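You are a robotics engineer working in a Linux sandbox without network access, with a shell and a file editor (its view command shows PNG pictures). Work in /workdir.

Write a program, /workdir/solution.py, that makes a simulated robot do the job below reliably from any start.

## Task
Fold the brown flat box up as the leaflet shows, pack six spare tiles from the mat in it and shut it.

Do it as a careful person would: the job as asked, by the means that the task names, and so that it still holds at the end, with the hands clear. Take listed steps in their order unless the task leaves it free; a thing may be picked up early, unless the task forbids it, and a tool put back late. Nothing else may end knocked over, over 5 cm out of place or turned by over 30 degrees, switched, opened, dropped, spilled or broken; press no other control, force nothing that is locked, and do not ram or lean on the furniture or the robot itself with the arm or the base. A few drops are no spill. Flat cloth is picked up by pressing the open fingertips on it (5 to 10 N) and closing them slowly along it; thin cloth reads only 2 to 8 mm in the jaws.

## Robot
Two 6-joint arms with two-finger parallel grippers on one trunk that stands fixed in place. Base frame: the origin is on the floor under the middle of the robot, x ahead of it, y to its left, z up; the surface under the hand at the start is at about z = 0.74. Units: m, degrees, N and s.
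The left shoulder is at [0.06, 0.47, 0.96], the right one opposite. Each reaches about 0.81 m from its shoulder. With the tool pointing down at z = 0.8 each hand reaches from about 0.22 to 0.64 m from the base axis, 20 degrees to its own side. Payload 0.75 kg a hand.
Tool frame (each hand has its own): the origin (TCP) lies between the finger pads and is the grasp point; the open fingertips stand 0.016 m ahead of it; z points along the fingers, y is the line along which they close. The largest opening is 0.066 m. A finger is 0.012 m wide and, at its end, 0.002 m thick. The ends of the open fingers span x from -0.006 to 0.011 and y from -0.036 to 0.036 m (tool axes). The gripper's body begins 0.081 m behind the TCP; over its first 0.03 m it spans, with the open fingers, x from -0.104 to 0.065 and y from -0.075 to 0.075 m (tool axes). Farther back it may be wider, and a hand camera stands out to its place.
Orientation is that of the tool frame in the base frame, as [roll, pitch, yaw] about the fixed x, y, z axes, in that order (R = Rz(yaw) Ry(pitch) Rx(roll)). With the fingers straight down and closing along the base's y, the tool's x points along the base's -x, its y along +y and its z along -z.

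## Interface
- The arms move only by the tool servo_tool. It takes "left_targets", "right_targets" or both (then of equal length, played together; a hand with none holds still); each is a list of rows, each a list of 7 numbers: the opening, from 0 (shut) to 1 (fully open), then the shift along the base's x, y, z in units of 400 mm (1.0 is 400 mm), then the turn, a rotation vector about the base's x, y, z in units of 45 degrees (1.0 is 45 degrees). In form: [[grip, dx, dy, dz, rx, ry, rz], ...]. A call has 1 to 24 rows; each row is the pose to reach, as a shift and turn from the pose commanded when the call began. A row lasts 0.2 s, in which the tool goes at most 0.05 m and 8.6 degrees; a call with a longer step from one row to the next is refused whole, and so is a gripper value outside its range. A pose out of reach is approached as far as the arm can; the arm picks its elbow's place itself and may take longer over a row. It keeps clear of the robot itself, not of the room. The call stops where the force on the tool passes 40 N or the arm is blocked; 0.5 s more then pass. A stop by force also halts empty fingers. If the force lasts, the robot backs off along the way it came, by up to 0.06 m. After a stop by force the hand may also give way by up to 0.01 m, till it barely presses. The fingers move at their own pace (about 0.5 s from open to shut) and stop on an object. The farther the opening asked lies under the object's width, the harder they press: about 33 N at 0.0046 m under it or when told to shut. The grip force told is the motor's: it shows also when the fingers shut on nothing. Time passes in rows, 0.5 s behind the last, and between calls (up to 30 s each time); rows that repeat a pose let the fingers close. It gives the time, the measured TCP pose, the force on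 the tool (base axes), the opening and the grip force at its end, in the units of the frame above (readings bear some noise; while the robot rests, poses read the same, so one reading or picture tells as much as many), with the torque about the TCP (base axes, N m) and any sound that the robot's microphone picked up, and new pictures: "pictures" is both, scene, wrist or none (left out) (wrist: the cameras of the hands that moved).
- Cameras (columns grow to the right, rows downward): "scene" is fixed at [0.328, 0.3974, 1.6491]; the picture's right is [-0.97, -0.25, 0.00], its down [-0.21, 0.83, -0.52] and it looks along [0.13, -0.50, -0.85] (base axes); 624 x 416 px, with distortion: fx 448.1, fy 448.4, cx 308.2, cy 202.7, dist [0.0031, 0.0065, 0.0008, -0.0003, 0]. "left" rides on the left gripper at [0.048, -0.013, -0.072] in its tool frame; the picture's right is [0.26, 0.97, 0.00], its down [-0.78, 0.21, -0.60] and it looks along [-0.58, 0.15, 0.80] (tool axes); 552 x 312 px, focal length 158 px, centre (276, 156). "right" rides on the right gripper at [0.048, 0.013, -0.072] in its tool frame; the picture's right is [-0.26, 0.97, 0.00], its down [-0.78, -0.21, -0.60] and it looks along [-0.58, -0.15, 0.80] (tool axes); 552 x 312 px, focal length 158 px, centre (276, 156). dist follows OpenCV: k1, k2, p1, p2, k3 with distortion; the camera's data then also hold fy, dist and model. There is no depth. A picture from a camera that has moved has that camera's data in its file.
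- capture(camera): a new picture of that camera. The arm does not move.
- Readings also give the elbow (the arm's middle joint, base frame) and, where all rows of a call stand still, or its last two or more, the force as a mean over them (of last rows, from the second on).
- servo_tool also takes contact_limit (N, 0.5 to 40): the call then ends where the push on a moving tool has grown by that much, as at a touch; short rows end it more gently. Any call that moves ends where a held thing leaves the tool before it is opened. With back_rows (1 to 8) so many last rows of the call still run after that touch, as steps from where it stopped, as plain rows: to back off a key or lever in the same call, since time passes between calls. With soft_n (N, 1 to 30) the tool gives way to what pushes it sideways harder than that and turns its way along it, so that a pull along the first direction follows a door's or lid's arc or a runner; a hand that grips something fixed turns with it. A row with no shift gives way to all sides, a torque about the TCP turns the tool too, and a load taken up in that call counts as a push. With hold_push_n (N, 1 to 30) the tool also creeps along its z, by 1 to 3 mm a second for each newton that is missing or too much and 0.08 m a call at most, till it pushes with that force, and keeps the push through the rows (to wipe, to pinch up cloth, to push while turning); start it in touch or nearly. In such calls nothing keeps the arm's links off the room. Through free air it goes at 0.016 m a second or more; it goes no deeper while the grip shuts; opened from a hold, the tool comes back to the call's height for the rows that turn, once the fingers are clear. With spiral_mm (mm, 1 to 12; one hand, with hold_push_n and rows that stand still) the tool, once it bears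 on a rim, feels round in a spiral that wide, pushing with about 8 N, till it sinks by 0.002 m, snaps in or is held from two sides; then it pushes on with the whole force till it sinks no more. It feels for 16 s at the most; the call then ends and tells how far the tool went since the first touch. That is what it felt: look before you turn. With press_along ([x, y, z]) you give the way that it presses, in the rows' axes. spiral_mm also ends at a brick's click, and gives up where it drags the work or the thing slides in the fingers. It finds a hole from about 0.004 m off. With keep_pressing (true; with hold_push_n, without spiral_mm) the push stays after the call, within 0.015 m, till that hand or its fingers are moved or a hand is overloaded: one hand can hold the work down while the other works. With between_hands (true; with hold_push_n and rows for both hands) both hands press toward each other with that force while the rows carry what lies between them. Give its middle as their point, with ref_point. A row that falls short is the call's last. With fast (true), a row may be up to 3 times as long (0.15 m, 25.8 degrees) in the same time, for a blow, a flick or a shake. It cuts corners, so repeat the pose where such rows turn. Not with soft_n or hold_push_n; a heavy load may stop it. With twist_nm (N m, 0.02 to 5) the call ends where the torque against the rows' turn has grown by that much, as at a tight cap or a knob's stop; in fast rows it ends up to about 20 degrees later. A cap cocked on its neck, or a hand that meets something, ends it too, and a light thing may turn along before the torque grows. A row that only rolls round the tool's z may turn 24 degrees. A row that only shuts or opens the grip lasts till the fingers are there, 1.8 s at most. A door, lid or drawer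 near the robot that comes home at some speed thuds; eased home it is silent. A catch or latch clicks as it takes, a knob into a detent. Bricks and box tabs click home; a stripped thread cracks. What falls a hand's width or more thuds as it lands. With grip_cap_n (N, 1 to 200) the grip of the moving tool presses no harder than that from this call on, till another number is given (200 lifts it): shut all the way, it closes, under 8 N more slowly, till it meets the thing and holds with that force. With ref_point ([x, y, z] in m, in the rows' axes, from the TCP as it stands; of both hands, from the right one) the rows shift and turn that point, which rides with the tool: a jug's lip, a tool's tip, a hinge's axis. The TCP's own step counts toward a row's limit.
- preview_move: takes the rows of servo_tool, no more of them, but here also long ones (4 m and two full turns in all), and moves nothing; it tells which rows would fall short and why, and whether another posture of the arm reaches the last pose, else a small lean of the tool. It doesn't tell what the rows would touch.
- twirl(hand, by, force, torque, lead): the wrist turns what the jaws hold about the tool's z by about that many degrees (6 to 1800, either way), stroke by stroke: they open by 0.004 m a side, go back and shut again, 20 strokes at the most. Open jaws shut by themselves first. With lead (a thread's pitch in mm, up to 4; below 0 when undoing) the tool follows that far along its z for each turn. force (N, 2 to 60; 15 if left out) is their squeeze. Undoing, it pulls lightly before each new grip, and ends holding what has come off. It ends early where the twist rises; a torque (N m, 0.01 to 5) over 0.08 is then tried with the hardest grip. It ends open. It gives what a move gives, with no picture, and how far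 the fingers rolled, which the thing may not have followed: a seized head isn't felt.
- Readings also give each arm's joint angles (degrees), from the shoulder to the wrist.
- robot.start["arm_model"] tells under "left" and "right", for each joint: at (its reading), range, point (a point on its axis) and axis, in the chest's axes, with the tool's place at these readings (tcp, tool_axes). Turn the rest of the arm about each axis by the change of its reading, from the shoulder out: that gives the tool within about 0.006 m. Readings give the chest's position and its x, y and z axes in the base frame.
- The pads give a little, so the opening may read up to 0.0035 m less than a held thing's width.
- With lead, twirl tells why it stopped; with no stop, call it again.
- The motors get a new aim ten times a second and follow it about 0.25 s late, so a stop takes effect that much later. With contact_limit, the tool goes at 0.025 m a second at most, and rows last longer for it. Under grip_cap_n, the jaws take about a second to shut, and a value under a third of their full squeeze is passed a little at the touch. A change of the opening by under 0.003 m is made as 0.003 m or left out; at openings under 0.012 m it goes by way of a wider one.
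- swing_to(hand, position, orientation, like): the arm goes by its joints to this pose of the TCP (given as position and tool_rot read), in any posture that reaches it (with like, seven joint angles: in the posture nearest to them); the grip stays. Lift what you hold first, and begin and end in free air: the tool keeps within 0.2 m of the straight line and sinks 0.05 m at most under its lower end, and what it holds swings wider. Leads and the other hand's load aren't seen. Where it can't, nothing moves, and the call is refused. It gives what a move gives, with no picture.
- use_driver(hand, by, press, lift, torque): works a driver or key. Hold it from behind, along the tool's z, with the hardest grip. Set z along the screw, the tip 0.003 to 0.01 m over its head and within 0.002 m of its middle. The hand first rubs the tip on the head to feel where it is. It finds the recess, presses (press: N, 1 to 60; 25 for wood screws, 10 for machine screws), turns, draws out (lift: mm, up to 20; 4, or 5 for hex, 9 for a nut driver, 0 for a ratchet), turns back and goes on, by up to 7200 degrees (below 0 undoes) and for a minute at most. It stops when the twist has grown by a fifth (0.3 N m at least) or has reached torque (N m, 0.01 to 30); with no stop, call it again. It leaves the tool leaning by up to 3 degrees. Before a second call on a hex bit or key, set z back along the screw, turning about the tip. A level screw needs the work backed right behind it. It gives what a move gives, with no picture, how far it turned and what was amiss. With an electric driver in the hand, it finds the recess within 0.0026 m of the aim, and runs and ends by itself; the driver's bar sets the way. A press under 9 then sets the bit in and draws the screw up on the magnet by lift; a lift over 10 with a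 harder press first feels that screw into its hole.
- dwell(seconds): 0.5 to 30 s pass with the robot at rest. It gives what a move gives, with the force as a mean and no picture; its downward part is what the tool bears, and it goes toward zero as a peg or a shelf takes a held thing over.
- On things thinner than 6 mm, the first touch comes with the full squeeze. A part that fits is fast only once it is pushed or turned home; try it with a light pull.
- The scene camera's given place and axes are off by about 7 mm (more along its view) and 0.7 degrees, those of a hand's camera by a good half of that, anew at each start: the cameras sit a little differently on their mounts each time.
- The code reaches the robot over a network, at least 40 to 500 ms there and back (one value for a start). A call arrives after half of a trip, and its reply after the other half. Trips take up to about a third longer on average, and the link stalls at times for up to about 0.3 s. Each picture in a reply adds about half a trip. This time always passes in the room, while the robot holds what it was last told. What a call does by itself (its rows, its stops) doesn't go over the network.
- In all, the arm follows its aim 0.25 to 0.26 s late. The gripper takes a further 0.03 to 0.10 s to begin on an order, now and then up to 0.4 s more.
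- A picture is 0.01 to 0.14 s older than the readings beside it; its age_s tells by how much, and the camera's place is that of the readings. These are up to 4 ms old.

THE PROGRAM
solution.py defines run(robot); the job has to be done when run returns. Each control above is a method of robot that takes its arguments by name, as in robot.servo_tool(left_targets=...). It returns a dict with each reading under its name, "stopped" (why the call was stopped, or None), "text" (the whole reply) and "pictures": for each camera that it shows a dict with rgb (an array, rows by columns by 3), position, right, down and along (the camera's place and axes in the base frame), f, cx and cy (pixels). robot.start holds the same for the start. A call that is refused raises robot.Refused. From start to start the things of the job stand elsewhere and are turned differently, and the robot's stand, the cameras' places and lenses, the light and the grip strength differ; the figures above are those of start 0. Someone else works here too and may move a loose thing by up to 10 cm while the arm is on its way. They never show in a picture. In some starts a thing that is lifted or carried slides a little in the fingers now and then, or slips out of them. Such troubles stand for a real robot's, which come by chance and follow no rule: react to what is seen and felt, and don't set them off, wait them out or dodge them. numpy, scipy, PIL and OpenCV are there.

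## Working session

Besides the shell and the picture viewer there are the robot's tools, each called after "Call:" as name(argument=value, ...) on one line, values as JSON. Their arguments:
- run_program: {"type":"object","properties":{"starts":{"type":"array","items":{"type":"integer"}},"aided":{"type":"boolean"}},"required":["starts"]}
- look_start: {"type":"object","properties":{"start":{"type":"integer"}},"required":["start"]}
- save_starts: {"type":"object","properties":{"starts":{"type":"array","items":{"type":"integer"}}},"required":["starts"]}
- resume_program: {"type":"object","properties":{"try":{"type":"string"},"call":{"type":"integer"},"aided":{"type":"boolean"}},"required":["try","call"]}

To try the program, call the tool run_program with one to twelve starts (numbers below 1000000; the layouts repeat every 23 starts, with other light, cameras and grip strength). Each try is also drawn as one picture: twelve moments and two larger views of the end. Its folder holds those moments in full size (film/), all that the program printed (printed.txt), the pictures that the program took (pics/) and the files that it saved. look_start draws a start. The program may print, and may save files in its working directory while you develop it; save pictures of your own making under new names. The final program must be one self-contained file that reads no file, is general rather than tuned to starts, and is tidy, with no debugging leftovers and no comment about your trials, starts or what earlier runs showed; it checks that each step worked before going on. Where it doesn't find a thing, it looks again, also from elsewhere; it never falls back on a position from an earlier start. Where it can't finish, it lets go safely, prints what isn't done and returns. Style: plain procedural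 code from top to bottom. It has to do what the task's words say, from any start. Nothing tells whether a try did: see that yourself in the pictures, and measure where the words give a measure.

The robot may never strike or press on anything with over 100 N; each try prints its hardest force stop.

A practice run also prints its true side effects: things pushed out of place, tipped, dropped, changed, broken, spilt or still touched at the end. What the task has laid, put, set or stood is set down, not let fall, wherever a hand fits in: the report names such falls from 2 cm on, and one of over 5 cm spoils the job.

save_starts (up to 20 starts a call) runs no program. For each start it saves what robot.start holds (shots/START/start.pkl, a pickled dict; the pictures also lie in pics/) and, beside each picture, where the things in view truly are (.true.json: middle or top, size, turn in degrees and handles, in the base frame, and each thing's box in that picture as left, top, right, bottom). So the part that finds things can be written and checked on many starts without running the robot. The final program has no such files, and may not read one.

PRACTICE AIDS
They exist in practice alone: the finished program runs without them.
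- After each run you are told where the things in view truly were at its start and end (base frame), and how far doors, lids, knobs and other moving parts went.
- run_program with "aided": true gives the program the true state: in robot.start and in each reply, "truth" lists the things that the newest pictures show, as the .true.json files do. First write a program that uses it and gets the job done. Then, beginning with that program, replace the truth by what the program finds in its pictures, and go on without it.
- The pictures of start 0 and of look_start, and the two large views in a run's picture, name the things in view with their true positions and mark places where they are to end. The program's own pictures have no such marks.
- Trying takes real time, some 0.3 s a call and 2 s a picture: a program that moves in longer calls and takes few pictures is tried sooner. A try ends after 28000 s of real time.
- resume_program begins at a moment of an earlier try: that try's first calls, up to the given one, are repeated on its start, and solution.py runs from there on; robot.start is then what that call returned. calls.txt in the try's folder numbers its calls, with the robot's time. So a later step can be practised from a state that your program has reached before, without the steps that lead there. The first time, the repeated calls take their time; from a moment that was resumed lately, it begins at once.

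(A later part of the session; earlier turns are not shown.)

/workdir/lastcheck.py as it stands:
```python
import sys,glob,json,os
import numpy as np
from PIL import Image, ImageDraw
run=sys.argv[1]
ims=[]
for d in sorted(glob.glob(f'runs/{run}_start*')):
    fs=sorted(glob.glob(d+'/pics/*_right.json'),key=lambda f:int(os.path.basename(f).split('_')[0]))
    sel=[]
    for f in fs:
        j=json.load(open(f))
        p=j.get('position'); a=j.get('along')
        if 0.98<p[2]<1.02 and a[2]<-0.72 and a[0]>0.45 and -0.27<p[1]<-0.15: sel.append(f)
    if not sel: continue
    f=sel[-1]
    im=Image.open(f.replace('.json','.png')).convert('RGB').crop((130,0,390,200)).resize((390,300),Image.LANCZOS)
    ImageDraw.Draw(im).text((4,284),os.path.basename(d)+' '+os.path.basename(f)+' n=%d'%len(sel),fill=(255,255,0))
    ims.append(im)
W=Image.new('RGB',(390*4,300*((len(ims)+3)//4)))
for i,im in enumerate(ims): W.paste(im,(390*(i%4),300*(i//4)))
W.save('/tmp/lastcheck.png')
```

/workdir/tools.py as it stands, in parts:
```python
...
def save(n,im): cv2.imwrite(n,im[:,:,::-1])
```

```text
truly, at the start (base frame, m): brown flat box middle [0.405, -0.144, 0.741], turned 140.0 degrees; spare tile middle [0.467, 0.195, 0.757], turned 9.0 degrees; brown flat box inside top [0.403, -0.145, 0.743], turned 140.0 degrees; spare tile middle [0.385, 0.107, 0.757], turned 6.0 degrees; spare tile middle [0.469, 0.11, 0.757], turned -4.0 degrees; spare tile middle [0.38, 0.277, 0.757], turned -1.0 degrees; spare tile middle [0.383, 0.192, 0.757], turned 4.0 degrees; spare tile middle [0.464, 0.28, 0.757], turned -3.0 degrees; brown flat box right side middle [0.311, -0.064, 0.741], turned to 0.0 degrees (shut 90.0, open 0.0); brown flat box right back ear middle [0.249, -0.136, 0.741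], turned to 0.0 degrees (shut 90.0, open 0.0); brown flat box right front ear middle [0.374, 0.011, 0.741], turned to -0.0 degrees (shut 90.0, open 0.0); mat middle [0.425, 0.193, 0.744], turned 2.0 degrees; brown flat box back wall middle [0.343, -0.217, 0.741], turned to -0.0 degrees (shut 90.0, open 0.0); brown flat box front wall middle [0.467, -0.071, 0.741], turned to -0.0 degrees (shut 90.0, open 0.0); brown flat box right lid wing middle [0.196, -0.214, 0.741], turned to 0.0 degrees (shut 90.0, open 0.0); brown flat box wall top middle [0.483, -0.052, 0.741], turned to -0.0 degrees (shut 90.0, open 0.0)
truly, at the end (base frame, m): brown flat box inside top [0.351, -0.171, 0.743], turned -140.0 degrees; brown flat box right lid wing middle [0.277, -0.235, 0.765], turned to 87.5 degrees (shut 90.0, open 0.0); brown flat box right side middle [0.272, -0.235, 0.763], turned to 89.4 degrees (shut 90.0, open 0.0); brown flat box back wall middle [0.397, -0.227, 0.763], turned to 90.1 degrees (shut 90.0, open 0.0); mat middle [0.425, 0.193, 0.744], turned 2.0 degrees; brown flat box lid middle [0.353, -0.174, 0.781], turned to 92.7 degrees (shut 90.0, open 0.0); brown flat box wall top middle [0.305, -0.115, 0.784], turned to 91.7 degrees (shut 90.0, open 0.0); brown flat box lid flap middle [0.309, -0.121, 0.761], turned to 87.5 degrees (shut 90.0, open 0.0); brown flat box inner wall middle [0.307, -0.118, 0.763], turned to 87.3 degrees (shut 90.0, open 0.0); brown flat box front wall middle [0.303, -0.113, 0.763], turned to 89.3 degrees (shut 90.0, open 0.0); brown flat box left side middle [0.428, -0.105, 0.763], turned to 89.4 degrees (shut 90.0, open 0.0); orange work t-shirt middle [0.562, -0.718, 0.784], its own corners (two of the hem, then the upper outer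 ends) [[0.57, -0.812, 0.743], [0.544, -0.708, 0.742], [0.691, -0.799, 0.752], [0.503, -0.787, 0.741]], the middle of its top edge [0.594, -0.608, 0.745], 12% lying open
truly, parts that move: brown flat box right side turns from 90 (shut) to 0 (open) degrees: 0 at the start, 0 to 139.2 on the way, 89.4 at the end; brown flat box right back ear turns from 90 (shut) to 0 (open) degrees: 0 at the start, -10 to 158 on the way, 89.6 at the end; brown flat box right front ear turns from 90 (shut) to 0 (open) degrees: -0 at the start, -10 to 157.9 on the way, 89.5 at the end; brown flat box back wall turns from 90 (shut) to 0 (open) degrees: -0 at the start, -0.5 to 90.6 on the way, 90.1 at the end; brown flat box front wall turns from 90 (shut) to 0 (open) degrees: -0 at the start, -0.7 to 89.9 on the way, 89.3 at the end; brown flat box right lid wing turns from 90 (shut) to 0 (open) degrees: 0 at the start, 0 to 125.6 on the way, 87.5 at the end; brown flat box wall top turns from 90 (shut) to 0 (open) degrees: -0 at the start, -0.2 to 110.2 on the way, 91.7 at the end; brown flat box left lid wing turns from 90 (shut) to 0 (open) degrees: 0 at the start, 0 to 114.3 on the way, 87.4 at the end

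start 230: the program ran to its end; ended at 1843 s after 975 calls; force stops 0; side effects: none; picture: runs/102_start230/film.png
truly, at the start (base frame, m): brown flat box middle [0.436, -0.271, 0.741], turned 171.0 degrees; spare tile middle [0.39, 0.055, 0.757], turned -7.0 degrees; brown flat box inside top [0.436, -0.273, 0.743], turned 171.0 degrees; spare tile middle [0.473, 0.04, 0.757], turned -17.0 degrees; spare tile middle [0.489, 0.123, 0.757], turned -4.0 degrees; spare tile middle [0.505, 0.207, 0.757], turned -16.0 degrees; spare tile middle [0.406, 0.139, 0.757], turned -9.0 degrees; spare tile middle [0.422, 0.222, 0.757], turned -14.0 degrees; mat middle [0.448, 0.131, 0.744], turned -11.0 degrees; brown flat box right front ear middle [0.33, -0.156, 0.741], turned to -0.0 degrees (shut 90.0, open 0.0); brown flat box wall top middle [0.455, -0.152, 0.741], turned to -0.0 degrees (shut 90.0, open 0.0); brown flat box inner wall middle [0.459, -0.128, 0.741], turned to 0.0 degrees (shut 90.0, open 0.0); brown flat box front wall middle [0.451, -0.177, 0.741], turned to -0.0 degrees (shut 90.0, open 0.0); brown flat box right side middle [0.315, -0.252, 0.741], turned to 0.0 degrees (shut 90.0, open 0.0); brown flat box right back ear middle [0.3, -0.346, 0.741], turned to 0.0 degrees (shut 90.0, open 0.0); brown flat box left front ear middle [0.573, -0.194, 0.741], turned to -0.0 degrees (shut 90.0, open 0.0)
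truly, at the end (base frame, m): brown flat box inside top [0.353, -0.168, 0.743], turned -141.0 degrees; brown flat box right lid wing middle [0.278, -0.23, 0.765], turned to 87.4 degrees (shut 90.0, open 0.0); brown flat box right side middle [0.273, -0.23, 0.763], turned to 89.4 degrees (shut 90.0, open 0.0); brown flat box back wall middle [0.399, -0.224, 0.763], turned to 89.9 degrees (shut 90.0, open 0.0); brown flat box lid middle [0.356, -0.17, 0.781], turned to 92.9 degrees (shut 90.0, open 0.0); mat middle [0.448, 0.131, 0.744], turned -11.0 degrees; brown flat box wall top middle [0.308, -0.111, 0.784], turned to 92.6 degrees (shut 90.0, open 0.0); brown flat box lid flap middle [0.313, -0.117, 0.761], turned to 87.3 degrees (shut 90.0, open 0.0); brown flat box inner wall middle [0.31, -0.114, 0.763], turned to 86.5 degrees (shut 90.0, open 0.0); brown flat box front wall middle [0.306, -0.108, 0.763], turned to 89.3 degrees (shut 90.0, open 0.0); brown flat box left side middle [0.432, -0.103, 0.763], turned to 90.0 degrees (shut 90.0, open 0.0)
truly, parts that move: brown flat box right front ear turns from 90 (shut) to 0 (open) degrees: -0 at the start, -11.5 to 158.3 on the way, 89.5 at the end; brown flat box wall top turns from 90 (shut) to 0 (open) degrees: -0 at the start, -0.1 to 113 on the way, 92.6 at the end; brown flat box inner wall turns from 90 (shut) to 0 (open) degrees: 0 at the start, -5 to 108.6 on the way, 86.5 at the end; brown flat box front wall turns from 90 (shut) to 0 (open) degrees: -0 at the start, -1.7 to 89.9 on the way, 89.3 at the end; brown flat box right side turns from 90 (shut) to 0 (open) degrees: 0 at the start, 0 to 140.1 on the way, 89.4 at the end; brown flat box right back ear turns from 90 (shut) to 0 (open) degrees: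 0 at the start, -11.4 to 158.2 on the way, 89.5 at the end; brown flat box left front ear turns from 90 (shut) to 0 (open) degrees: -0 at the start, -13.4 to 153.3 on the way, 89.5 at the end; brown flat box back wall turns from 90 (shut) to 0 (open) degrees: -0 at the start, -0.6 to 90.6 on the way, 89.9 at the end

start 231: the program ran to its end; ended at 1682 s after 1038 calls; force stops 0; side effects: none; picture: runs/102_start231/film.png
truly, at the start (base frame, m): brown flat box middle [0.419, -0.244, 0.741], turned 141.0 degrees; spare tile middle [0.459, 0.21, 0.757], turned 0.0 degrees; brown flat box inside top [0.418, -0.245, 0.743], turned 141.0 degrees; spare tile middle [0.382, 0.118, 0.757], turned 7.0 degrees; spare tile middle [0.375, 0.203, 0.757], turned 2.0 degrees; spare tile middle [0.388, 0.033, 0.757], turned 9.0 degrees; spare tile middle [0.472, 0.04, 0.757], turned -1.0 degrees; spare tile middle [0.465, 0.125, 0.757], turned 12.0 degrees; mat middle [0.423, 0.122, 0.744], turned 5.0 degrees; brown flat box right side middle [0.324, -0.166, 0.741], turned to 0.0 degrees (shut 90.0, open 0.0); brown flat box right front ear middle [0.386, -0.09, 0.741], turned to -0.0 degrees (shut 90.0, open 0.0); brown flat box right back ear middle [0.263, -0.239, 0.741], turned to 0.0 degrees (shut 90.0, open 0.0); brown flat box front wall middle [0.48, -0.17, 0.741], turned to -0.0 degrees (shut 90.0, open 0.0); brown flat box wall top middle [0.495, -0.15, 0.741], turned to -0.0 degrees (shut 90.0, open 0.0); brown flat box back wall middle [0.358, -0.318, 0.741], turned to 0.0 degrees (shut 90.0, open 0.0); brown flat box inner wall middle [0.511, -0.132, 0.741], turned to 0.0 degrees (shut 90.0, open 0.0)
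truly, at the end (base frame, m): brown flat box inside top [0.352, -0.172, 0.743], turned -142.0 degrees; brown flat box right lid wing middle [0.276, -0.233, 0.765], turned to 87.4 degrees (shut 90.0, open 0.0); brown flat box right side middle [0.271, -0.233, 0.763], turned to 89.4 degrees (shut 90.0, open 0.0); brown flat box back wall middle [0.397, -0.229, 0.763], turned to 90.3 degrees (shut 90.0, open 0.0); brown flat box lid middle [0.354, -0.174, 0.781], turned to 92.5 degrees (shut 90.0, open 0.0); mat middle [0.423, 0.122, 0.744], turned 5.0 degrees; brown flat box wall top middle [0.307, -0.115, 0.784], turned to 91.4 degrees (shut 90.0, open 0.0); brown flat box lid flap middle [0.312, -0.12, 0.761], turned to 87.7 degrees (shut 90.0, open 0.0); brown flat box inner wall middle [0.31, -0.118, 0.763], turned to 87.7 degrees (shut 90.0, open 0.0); brown flat box front wall middle [0.305, -0.112, 0.763], turned to 89.3 degrees (shut 90.0, open 0.0); brown flat box left side middle [0.431, -0.108, 0.763], turned to 89.4 degrees (shut 90.0, open 0.0)
truly, parts that move: brown flat box right side turns from 90 (shut) to 0 (open) degrees: 0 at the start, 0 to 142.8 on the way, 89.4 at the end; brown flat box right front ear turns from 90 (shut) to 0 (open) degrees: -0 at the start, -18.2 to 157.2 on the way, 89.5 at the end; brown flat box right back ear turns from 90 (shut) to 0 (open) degrees: 0 at the start, -18.1 to 158.6 on the way, 89.7 at the end; brown flat box front wall turns from 90 (shut) to 0 (open) degrees: -0 at the start, -2 to 89.9 on the way, 89.3 at the end; brown flat box wall top turns from 90 (shut) to 0 (open) degrees: -0 at the start, -0.1 to 106.6 on the way, 91.4 at the end; brown flat box back wall turns from 90 (shut) to 0 (open) degrees: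 0 at the start, -0.4 to 90.6 on the way, 90.3 at the end; brown flat box inner wall turns from 90 (shut) to 0 (open) degrees: 0 at the start, -5.1 to 109.2 on the way, 87.7 at the end; brown flat box lid turns from 90 (shut) to 0 (open) degrees: 0 at the start, -0.1 to 92.5 on the way, 92.5 at the end

start 232: the program ran to its end; ended at 1692 s after 1002 calls; force stops 1, the hardest at 40 N; side effects: none; picture: runs/102_start232/film.png
truly, at the start (base frame, m): brown flat box middle [0.391, -0.255, 0.741], turned -108.0 degrees; spare tile middle [0.404, 0.017, 0.757], turned 145.0 degrees; brown flat box inside top [0.393, -0.256, 0.743], turned -108.0 degrees; spare tile middle [0.333, 0.062, 0.757], turned 143.0 degrees; spare tile middle [0.379, 0.134, 0.757], turned 155.0 degrees; spare tile middle [0.45, 0.088, 0.757], turned 150.0 degrees; spare tile middle [0.495, 0.16, 0.757], turned 152.0 degrees; spare tile middle [0.424, 0.205, 0.757], turned 142.0 degrees; brown flat box front wall middle [0.3, -0.225, 0.741], turned to -0.0 degrees (shut 90.0, open 0.0); brown flat box left side middle [0.43, -0.138, 0.741], turned to 0.0 degrees (shut 90.0, open 0.0); brown flat box wall top middle [0.277, -0.217, 0.741], turned to -0.0 degrees (shut 90.0, open 0.0); brown flat box left front ear middle [0.337, -0.108, 0.741], turned to -0.0 degrees (shut 90.0, open 0.0); brown flat box inner wall middle [0.253, -0.209, 0.741], turned to -0.0 degrees (shut 90.0, open 0.0); brown flat box back wall middle [0.482, -0.285, 0.741], turned to -0.0 degrees (shut 90.0, open 0.0); brown flat box left back ear middle [0.52, -0.168, 0.741], turned to 0.0 degrees (shut 90.0, open 0.0); mat middle [0.414, 0.111, 0.744], turned 148.0 degrees
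truly, at the end (base frame, m): brown flat box inside top [0.351, -0.17, 0.743], turned -141.0 degrees; brown flat box right lid wing middle [0.276, -0.233, 0.765], turned to 87.5 degrees (shut 90.0, open 0.0); brown flat box right side middle [0.271, -0.233, 0.763], turned to 89.4 degrees (shut 90.0, open 0.0); brown flat box back wall middle [0.396, -0.227, 0.763], turned to 90.1 degrees (shut 90.0, open 0.0); brown flat box lid middle [0.353, -0.173, 0.781], turned to 92.6 degrees (shut 90.0, open 0.0); mat middle [0.426, 0.121, 0.744], turned 152.0 degrees; brown flat box wall top middle [0.305, -0.114, 0.784], turned to 91.3 degrees (shut 90.0, open 0.0); brown flat box lid flap middle [0.31, -0.119, 0.761], turned to 87.6 degrees (shut 90.0, open 0.0); brown flat box inner wall middle [0.308, -0.117, 0.763], turned to 87.8 degrees (shut 90.0, open 0.0); brown flat box front wall middle [0.303, -0.111, 0.763], turned to 89.3 degrees (shut 90.0, open 0.0); brown flat box left side middle [0.429, -0.105, 0.763], turned to 89.4 degrees (shut 90.0, open 0.0)
truly, parts that move: brown flat box front wall turns from 90 (shut) to 0 (open) degrees: -0 at the start, -1.4 to 91.5 on the way, 89.3 at the end; brown flat box left side turns from 90 (shut) to 0 (open) degrees: 0 at the start, 0 to 140.5 on the way, 89.4 at the end; brown flat box wall top turns from 90 (shut) to 0 (open) degrees: -0 at the start, -0.1 to 107.2 on the way, 91.3 at the end; brown flat box left front ear turns from 90 (shut) to 0 (open) degrees: -0 at the start, -8.6 to 154.9 on the way, 89.5 at the end; brown flat box inner wall turns from 90 (shut) to 0 (open) degrees: -0 at the start, -5 to 107.5 on the way, 87.8 at the end; brown flat box back wall turns from 90 (shut) to 0 (open) degrees: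 -0 at the start, -0.5 to 90.6 on the way, 90.1 at the end; brown flat box left back ear turns from 90 (shut) to 0 (open) degrees: 0 at the start, -8.9 to 155.7 on the way, 89.6 at the end; brown flat box right side turns from 90 (shut) to 0 (open) degrees: 0 at the start, 0 to 140.7 on the way, 89.4 at the end

start 233: the program ran to its end; ended at 2159 s after 1163 calls; force stops 1, the hardest at 40 N; side effects: none; picture: runs/102_start233/film.png
truly, at the start (base frame, m): brown flat box middle [0.39, -0.268, 0.741], turned -178.0 degrees; spare tile middle [0.467, 0.156, 0.757], turned -43.0 degrees; brown flat box inside top [0.39, -0.27, 0.743], turned -178.0 degrees; spare tile middle [0.296, 0.074, 0.757], turned -34.0 degrees; spare tile middle [0.415, 0.089, 0.757], turned -31.0 degrees; spare tile middle [0.362, 0.023, 0.757], turned -44.0 degrees; spare tile middle [0.349, 0.141, 0.757], turned -36.0 degrees; spare tile middle [0.401, 0.208, 0.757], turned -41.0 degrees; mat middle [0.382, 0.115, 0.744], turned -38.0 degrees; brown flat box right front ear middle [0.263, -0.176, 0.741], turned to -0.0 degrees (shut 90.0, open 0.0); brown flat box inner wall middle [0.384, -0.124, 0.741], turned to 0.0 degrees (shut 90.0, open 0.0); brown flat box wall top middle [0.385, -0.148, 0.741], turned to -0.0 degrees (shut 90.0, open 0.0); brown flat box front wall middle [0.386, -0.173, 0.741], turned to -0.0 degrees (shut 90.0, open 0.0); brown flat box right side middle [0.267, -0.274, 0.741], turned to 0.0 degrees (shut 90.0, open 0.0); brown flat box right back ear middle [0.271, -0.369, 0.741], turned to 0.0 degrees (shut 90.0, open 0.0); brown flat box left front ear middle [0.508, -0.165, 0.741], turned to -0.0 degrees (shut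 90.0, open 0.0)
truly, at the end (base frame, m): brown flat box inside top [0.351, -0.164, 0.743], turned -142.0 degrees; brown flat box right lid wing middle [0.276, -0.226, 0.765], turned to 87.5 degrees (shut 90.0, open 0.0); brown flat box right side middle [0.271, -0.226, 0.763], turned to 89.4 degrees (shut 90.0, open 0.0); brown flat box back wall middle [0.396, -0.221, 0.763], turned to 90.0 degrees (shut 90.0, open 0.0); brown flat box lid middle [0.353, -0.167, 0.781], turned to 92.8 degrees (shut 90.0, open 0.0); mat middle [0.382, 0.115, 0.744], turned -38.0 degrees; brown flat box wall top middle [0.306, -0.107, 0.784], turned to 91.7 degrees (shut 90.0, open 0.0); brown flat box lid flap middle [0.311, -0.113, 0.761], turned to 87.4 degrees (shut 90.0, open 0.0); brown flat box inner wall middle [0.309, -0.11, 0.763], turned to 87.3 degrees (shut 90.0, open 0.0); brown flat box front wall middle [0.304, -0.105, 0.763], turned to 89.3 degrees (shut 90.0, open 0.0); brown flat box left side middle [0.43, -0.1, 0.763], turned to 89.4 degrees (shut 90.0, open 0.0)
truly, parts that move: brown flat box right front ear turns from 90 (shut) to 0 (open) degrees: -0 at the start, -19.8 to 159 on the way, 89.5 at the end; brown flat box inner wall turns from 90 (shut) to 0 (open) degrees: 0 at the start, -4.9 to 108.2 on the way, 87.3 at the end; brown flat box wall top turns from 90 (shut) to 0 (open) degrees: -0 at the start, -0.2 to 108 on the way, 91.7 at the end; brown flat box front wall turns from 90 (shut) to 0 (open) degrees: -0 at the start, -1.1 to 89.9 on the way, 89.3 at the end; brown flat box right side turns from 90 (shut) to 0 (open) degrees: 0 at the start, 0 to 143.3 on the way, 89.4 at the end; brown flat box right back ear turns from 90 (shut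) to 0 (open) degrees: 0 at the start, -19.8 to 157.4 on the way, 89.5 at the end; brown flat box left front ear turns from 90 (shut) to 0 (open) degrees: -0 at the start, -6.5 to 157 on the way, 89.5 at the end; brown flat box back wall turns from 90 (shut) to 0 (open) degrees: -0 at the start, -0.2 to 90.6 on the way, 90 at the end

start 234: the program ran to its end; ended at 1906 s after 1064 calls; force stops 0; side effects: none; picture: runs/102_start234/film.png
truly, at the start (base frame, m): brown flat box middle [0.347, -0.269, 0.741], turned -61.0 degrees; spare tile middle [0.432, 0.228, 0.757], turned 125.0 degrees; brown flat box inside top [0.348, -0.268, 0.743], turned -61.0 degrees; spare tile middle [0.487, 0.164, 0.757], turned 135.0 degrees; spare tile middle [0.358, 0.053, 0.757], turned 128.0 degrees; spare tile middle [0.303, 0.117, 0.757], turned 126.0 degrees; spare tile middle [0.368, 0.172, 0.757], turned 138.0 degrees; spare tile middle [0.422, 0.109, 0.757], turned 133.0 degrees; brown flat box left side middle [0.287, -0.162, 0.741], turned to 0.0 degrees (shut 90.0, open 0.0); brown flat box left back ear middle [0.37, -0.116, 0.741], turned to 0.0 degrees (shut 90.0, open 0.0); brown flat box back wall middle [0.43, -0.222, 0.741], turned to -0.0 degrees (shut 90.0, open 0.0); mat middle [0.395, 0.141, 0.744], turned 131.0 degrees; brown flat box left lid wing middle [0.456, -0.078, 0.741], turned to 0.0 degrees (shut 90.0, open 0.0); brown flat box left front ear middle [0.201, -0.21, 0.741], turned to -0.0 degrees (shut 90.0, open 0.0); brown flat box lid middle [0.509, -0.178, 0.741], turned to 0.0 degrees (shut 90.0, open 0.0); brown flat box front wall middle [0.263, -0.316, 0.741], turned to -0.0 degrees (shut 90.0, open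 0.0)
truly, at the end (base frame, m): brown flat box inside top [0.345, -0.169, 0.743], turned -139.0 degrees; brown flat box right lid wing middle [0.272, -0.234, 0.765], turned to 87.5 degrees (shut 90.0, open 0.0); brown flat box right side middle [0.267, -0.235, 0.763], turned to 89.4 degrees (shut 90.0, open 0.0); mat middle [0.395, 0.141, 0.744], turned 131.0 degrees; brown flat box back wall middle [0.392, -0.224, 0.763], turned to 90.1 degrees (shut 90.0, open 0.0); brown flat box lid middle [0.347, -0.172, 0.781], turned to 92.6 degrees (shut 90.0, open 0.0); brown flat box wall top middle [0.297, -0.115, 0.784], turned to 91.2 degrees (shut 90.0, open 0.0); brown flat box lid flap middle [0.302, -0.12, 0.761], turned to 87.6 degrees (shut 90.0, open 0.0); brown flat box inner wall middle [0.3, -0.117, 0.763], turned to 87.9 degrees (shut 90.0, open 0.0); brown flat box front wall middle [0.295, -0.112, 0.763], turned to 89.3 degrees (shut 90.0, open 0.0); brown flat box left side middle [0.42, -0.101, 0.763], turned to 89.4 degrees (shut 90.0, open 0.0)
truly, parts that move: brown flat box left side turns from 90 (shut) to 0 (open) degrees: 0 at the start, 0 to 140.7 on the way, 89.4 at the end; brown flat box left back ear turns from 90 (shut) to 0 (open) degrees: 0 at the start, -9.3 to 155.6 on the way, 90 at the end; brown flat box back wall turns from 90 (shut) to 0 (open) degrees: -0 at the start, -0.2 to 90.6 on the way, 90.1 at the end; brown flat box left lid wing turns from 90 (shut) to 0 (open) degrees: 0 at the start, 0 to 106.5 on the way, 87 at the end; brown flat box left front ear turns from 90 (shut) to 0 (open) degrees: -0 at the start, -9 to 156.7 on the way, 89.5 at the end; brown flat box lid turns from 90 (shut) to 0 (open) degrees: 0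 at the start, 0 to 92.6 on the way, 92.6 at the end; brown flat box front wall turns from 90 (shut) to 0 (open) degrees: -0 at the start, -2 to 91.9 on the way, 89.3 at the end; brown flat box right side turns from 90 (shut) to 0 (open) degrees: 0 at the start, 0 to 140.9 on the way, 89.4 at the end
```

```bash
cd /workdir; sed -i 's/0.98<p\[2\]<1.02/1.015<p[2]<1.055/; s/-0.27<p\[1\]<-0.15/-0.235<p[1]<-0.11/' lastcheck.py; python3 lastcheck.py 102; cat runs/102_*/printed.txt
```

```text
(no output)
```

View /tmp/lastcheck.png

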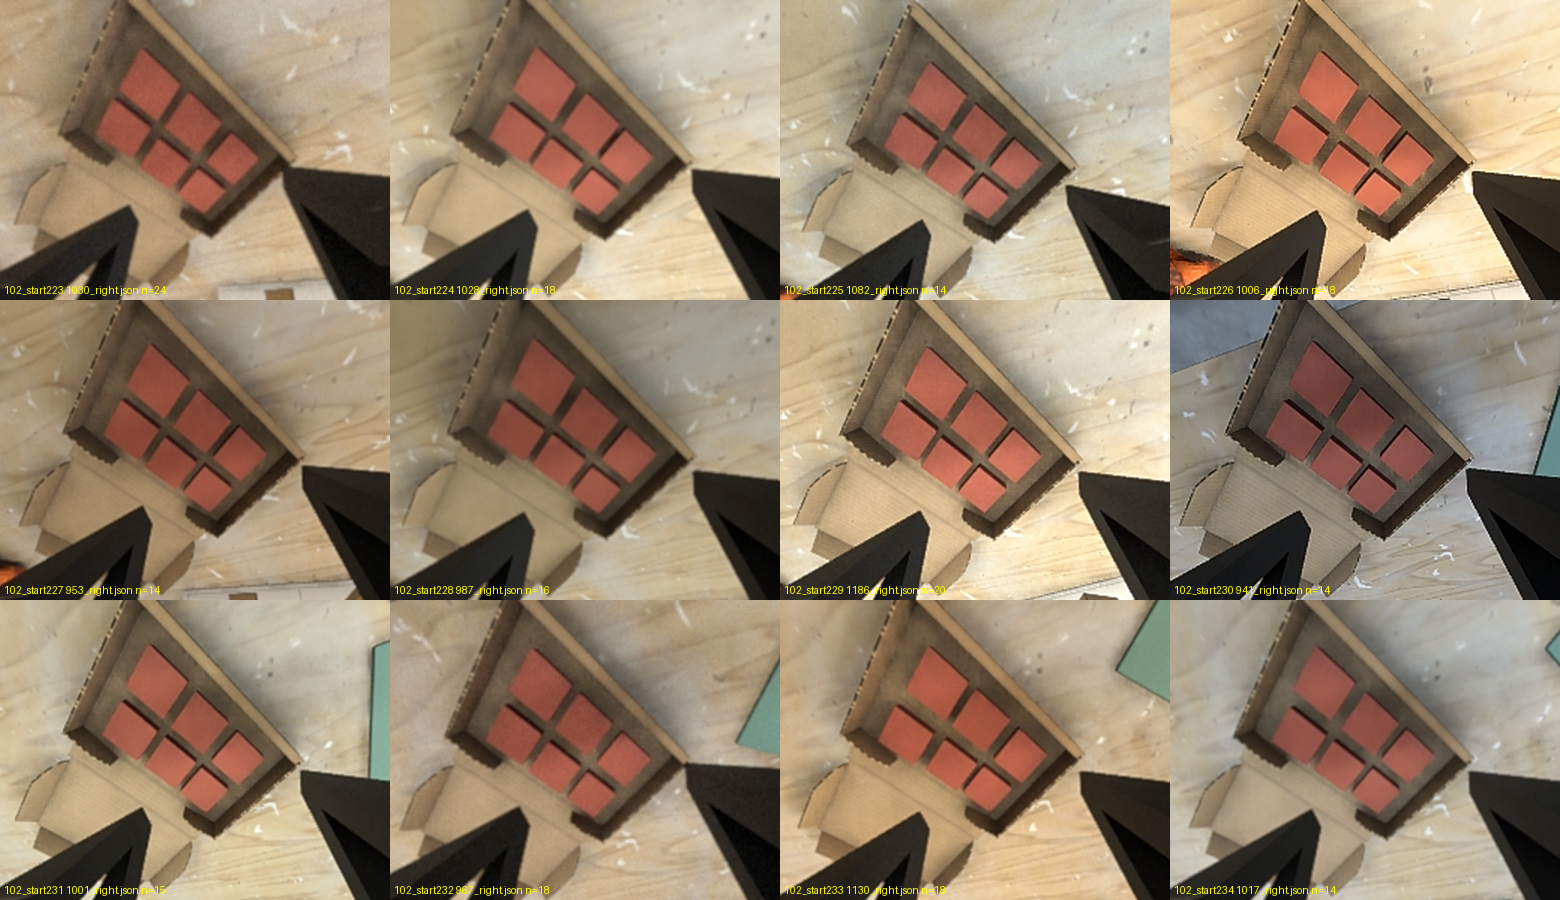

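View /workdir/runs/102_start232/film.png

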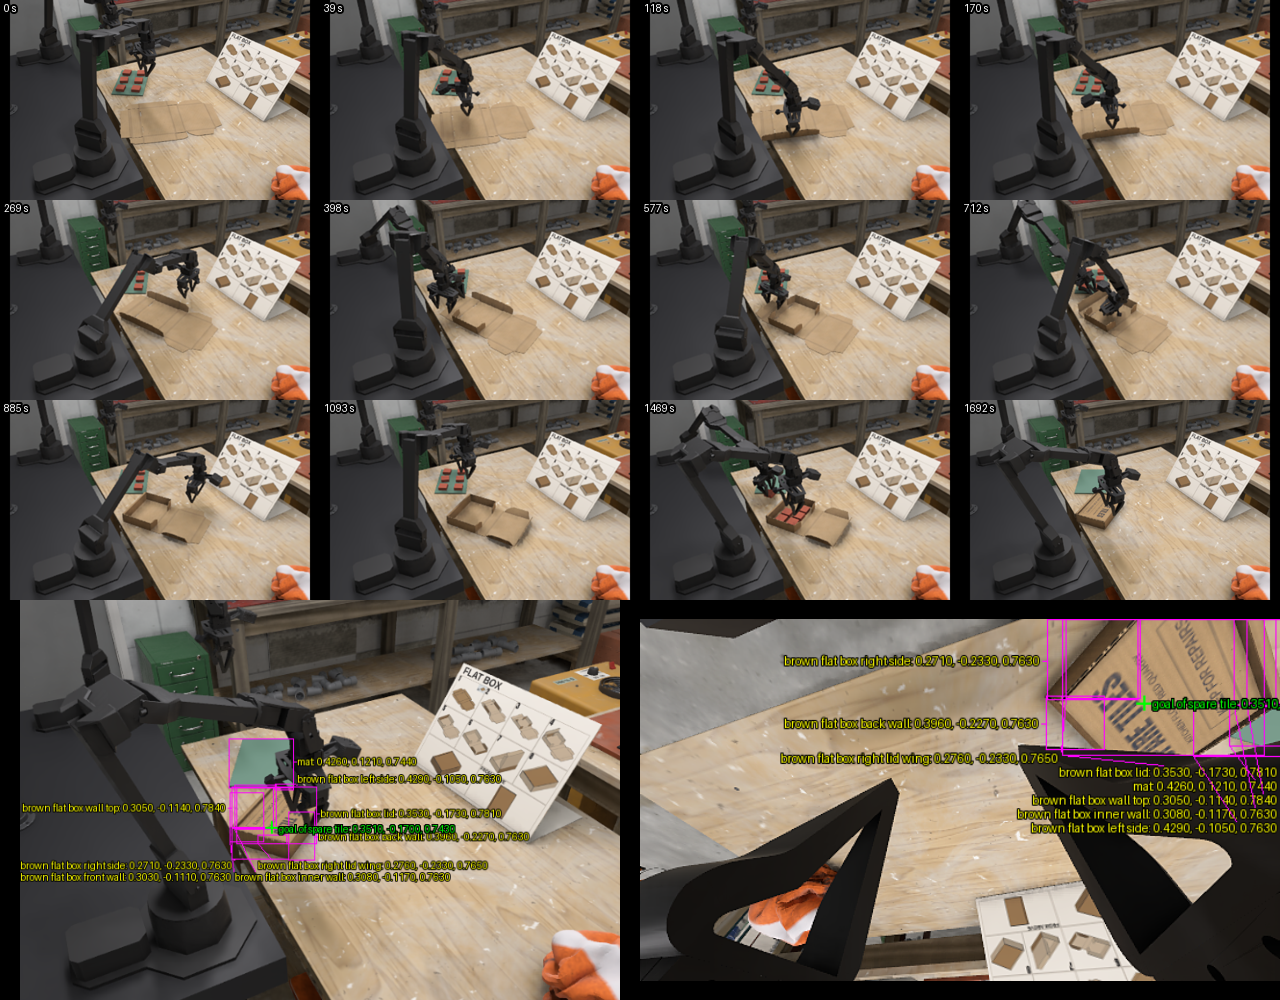

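```bash
cd /workdir; ls runs/102_start232/pics/*scene.png | sort -t/ -k4 -n | tr '\n' ' '; ls runs/102_start232/film; python3 - <<'E'
import glob,os
from PIL import Image, ImageDraw
fs=sorted(glob.glob('runs/102_start232/pics/*_scene.png'),key=lambda f:int(os.path.basename(f).split('_')[0]))[:12]
W=Image.new('RGB',(4*400,3*360))
for i,f in enumerate(fs):
    im=Image.open(f).convert('RGB').crop((130,20,430,290)).resize((400,360),Image.LANCZOS)
    d=ImageDraw.Draw(im); d.text((4,4),os.path.basename(f),fill=(255,255,0))
    for k in range(0,400,40): d.line([(k,0),(k,360)],fill=(0,0,255)); d.line([(0,k),(400,k)],fill=(0,0,255))
    W.paste(im,(400*(i%4),360*(i//4)))
W.save('/tmp/a.png')
E
grep -n -i "stop" runs/102_start2{25,28,32,33}/calls.txt | head
```

```text
runs/102_start232/pics/000_scene.png runs/102_start232/pics/013_scene.png runs/102_start232/pics/019_scene.png runs/102_start232/pics/126_scene.png runs/102_start232/pics/127_scene.png runs/102_start232/pics/222_scene.png runs/102_start232/pics/281_scene.png runs/102_start232/pics/327_scene.png runs/102_start232/pics/772_scene.png 00_0s.png
01_39s.png
02_118s.png
03_170s.png
04_269s.png
05_398s.png
06_577s.png
07_712s.png
08_885s.png
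09_1093s.png
10_1469s.png
11_1692s.png
```

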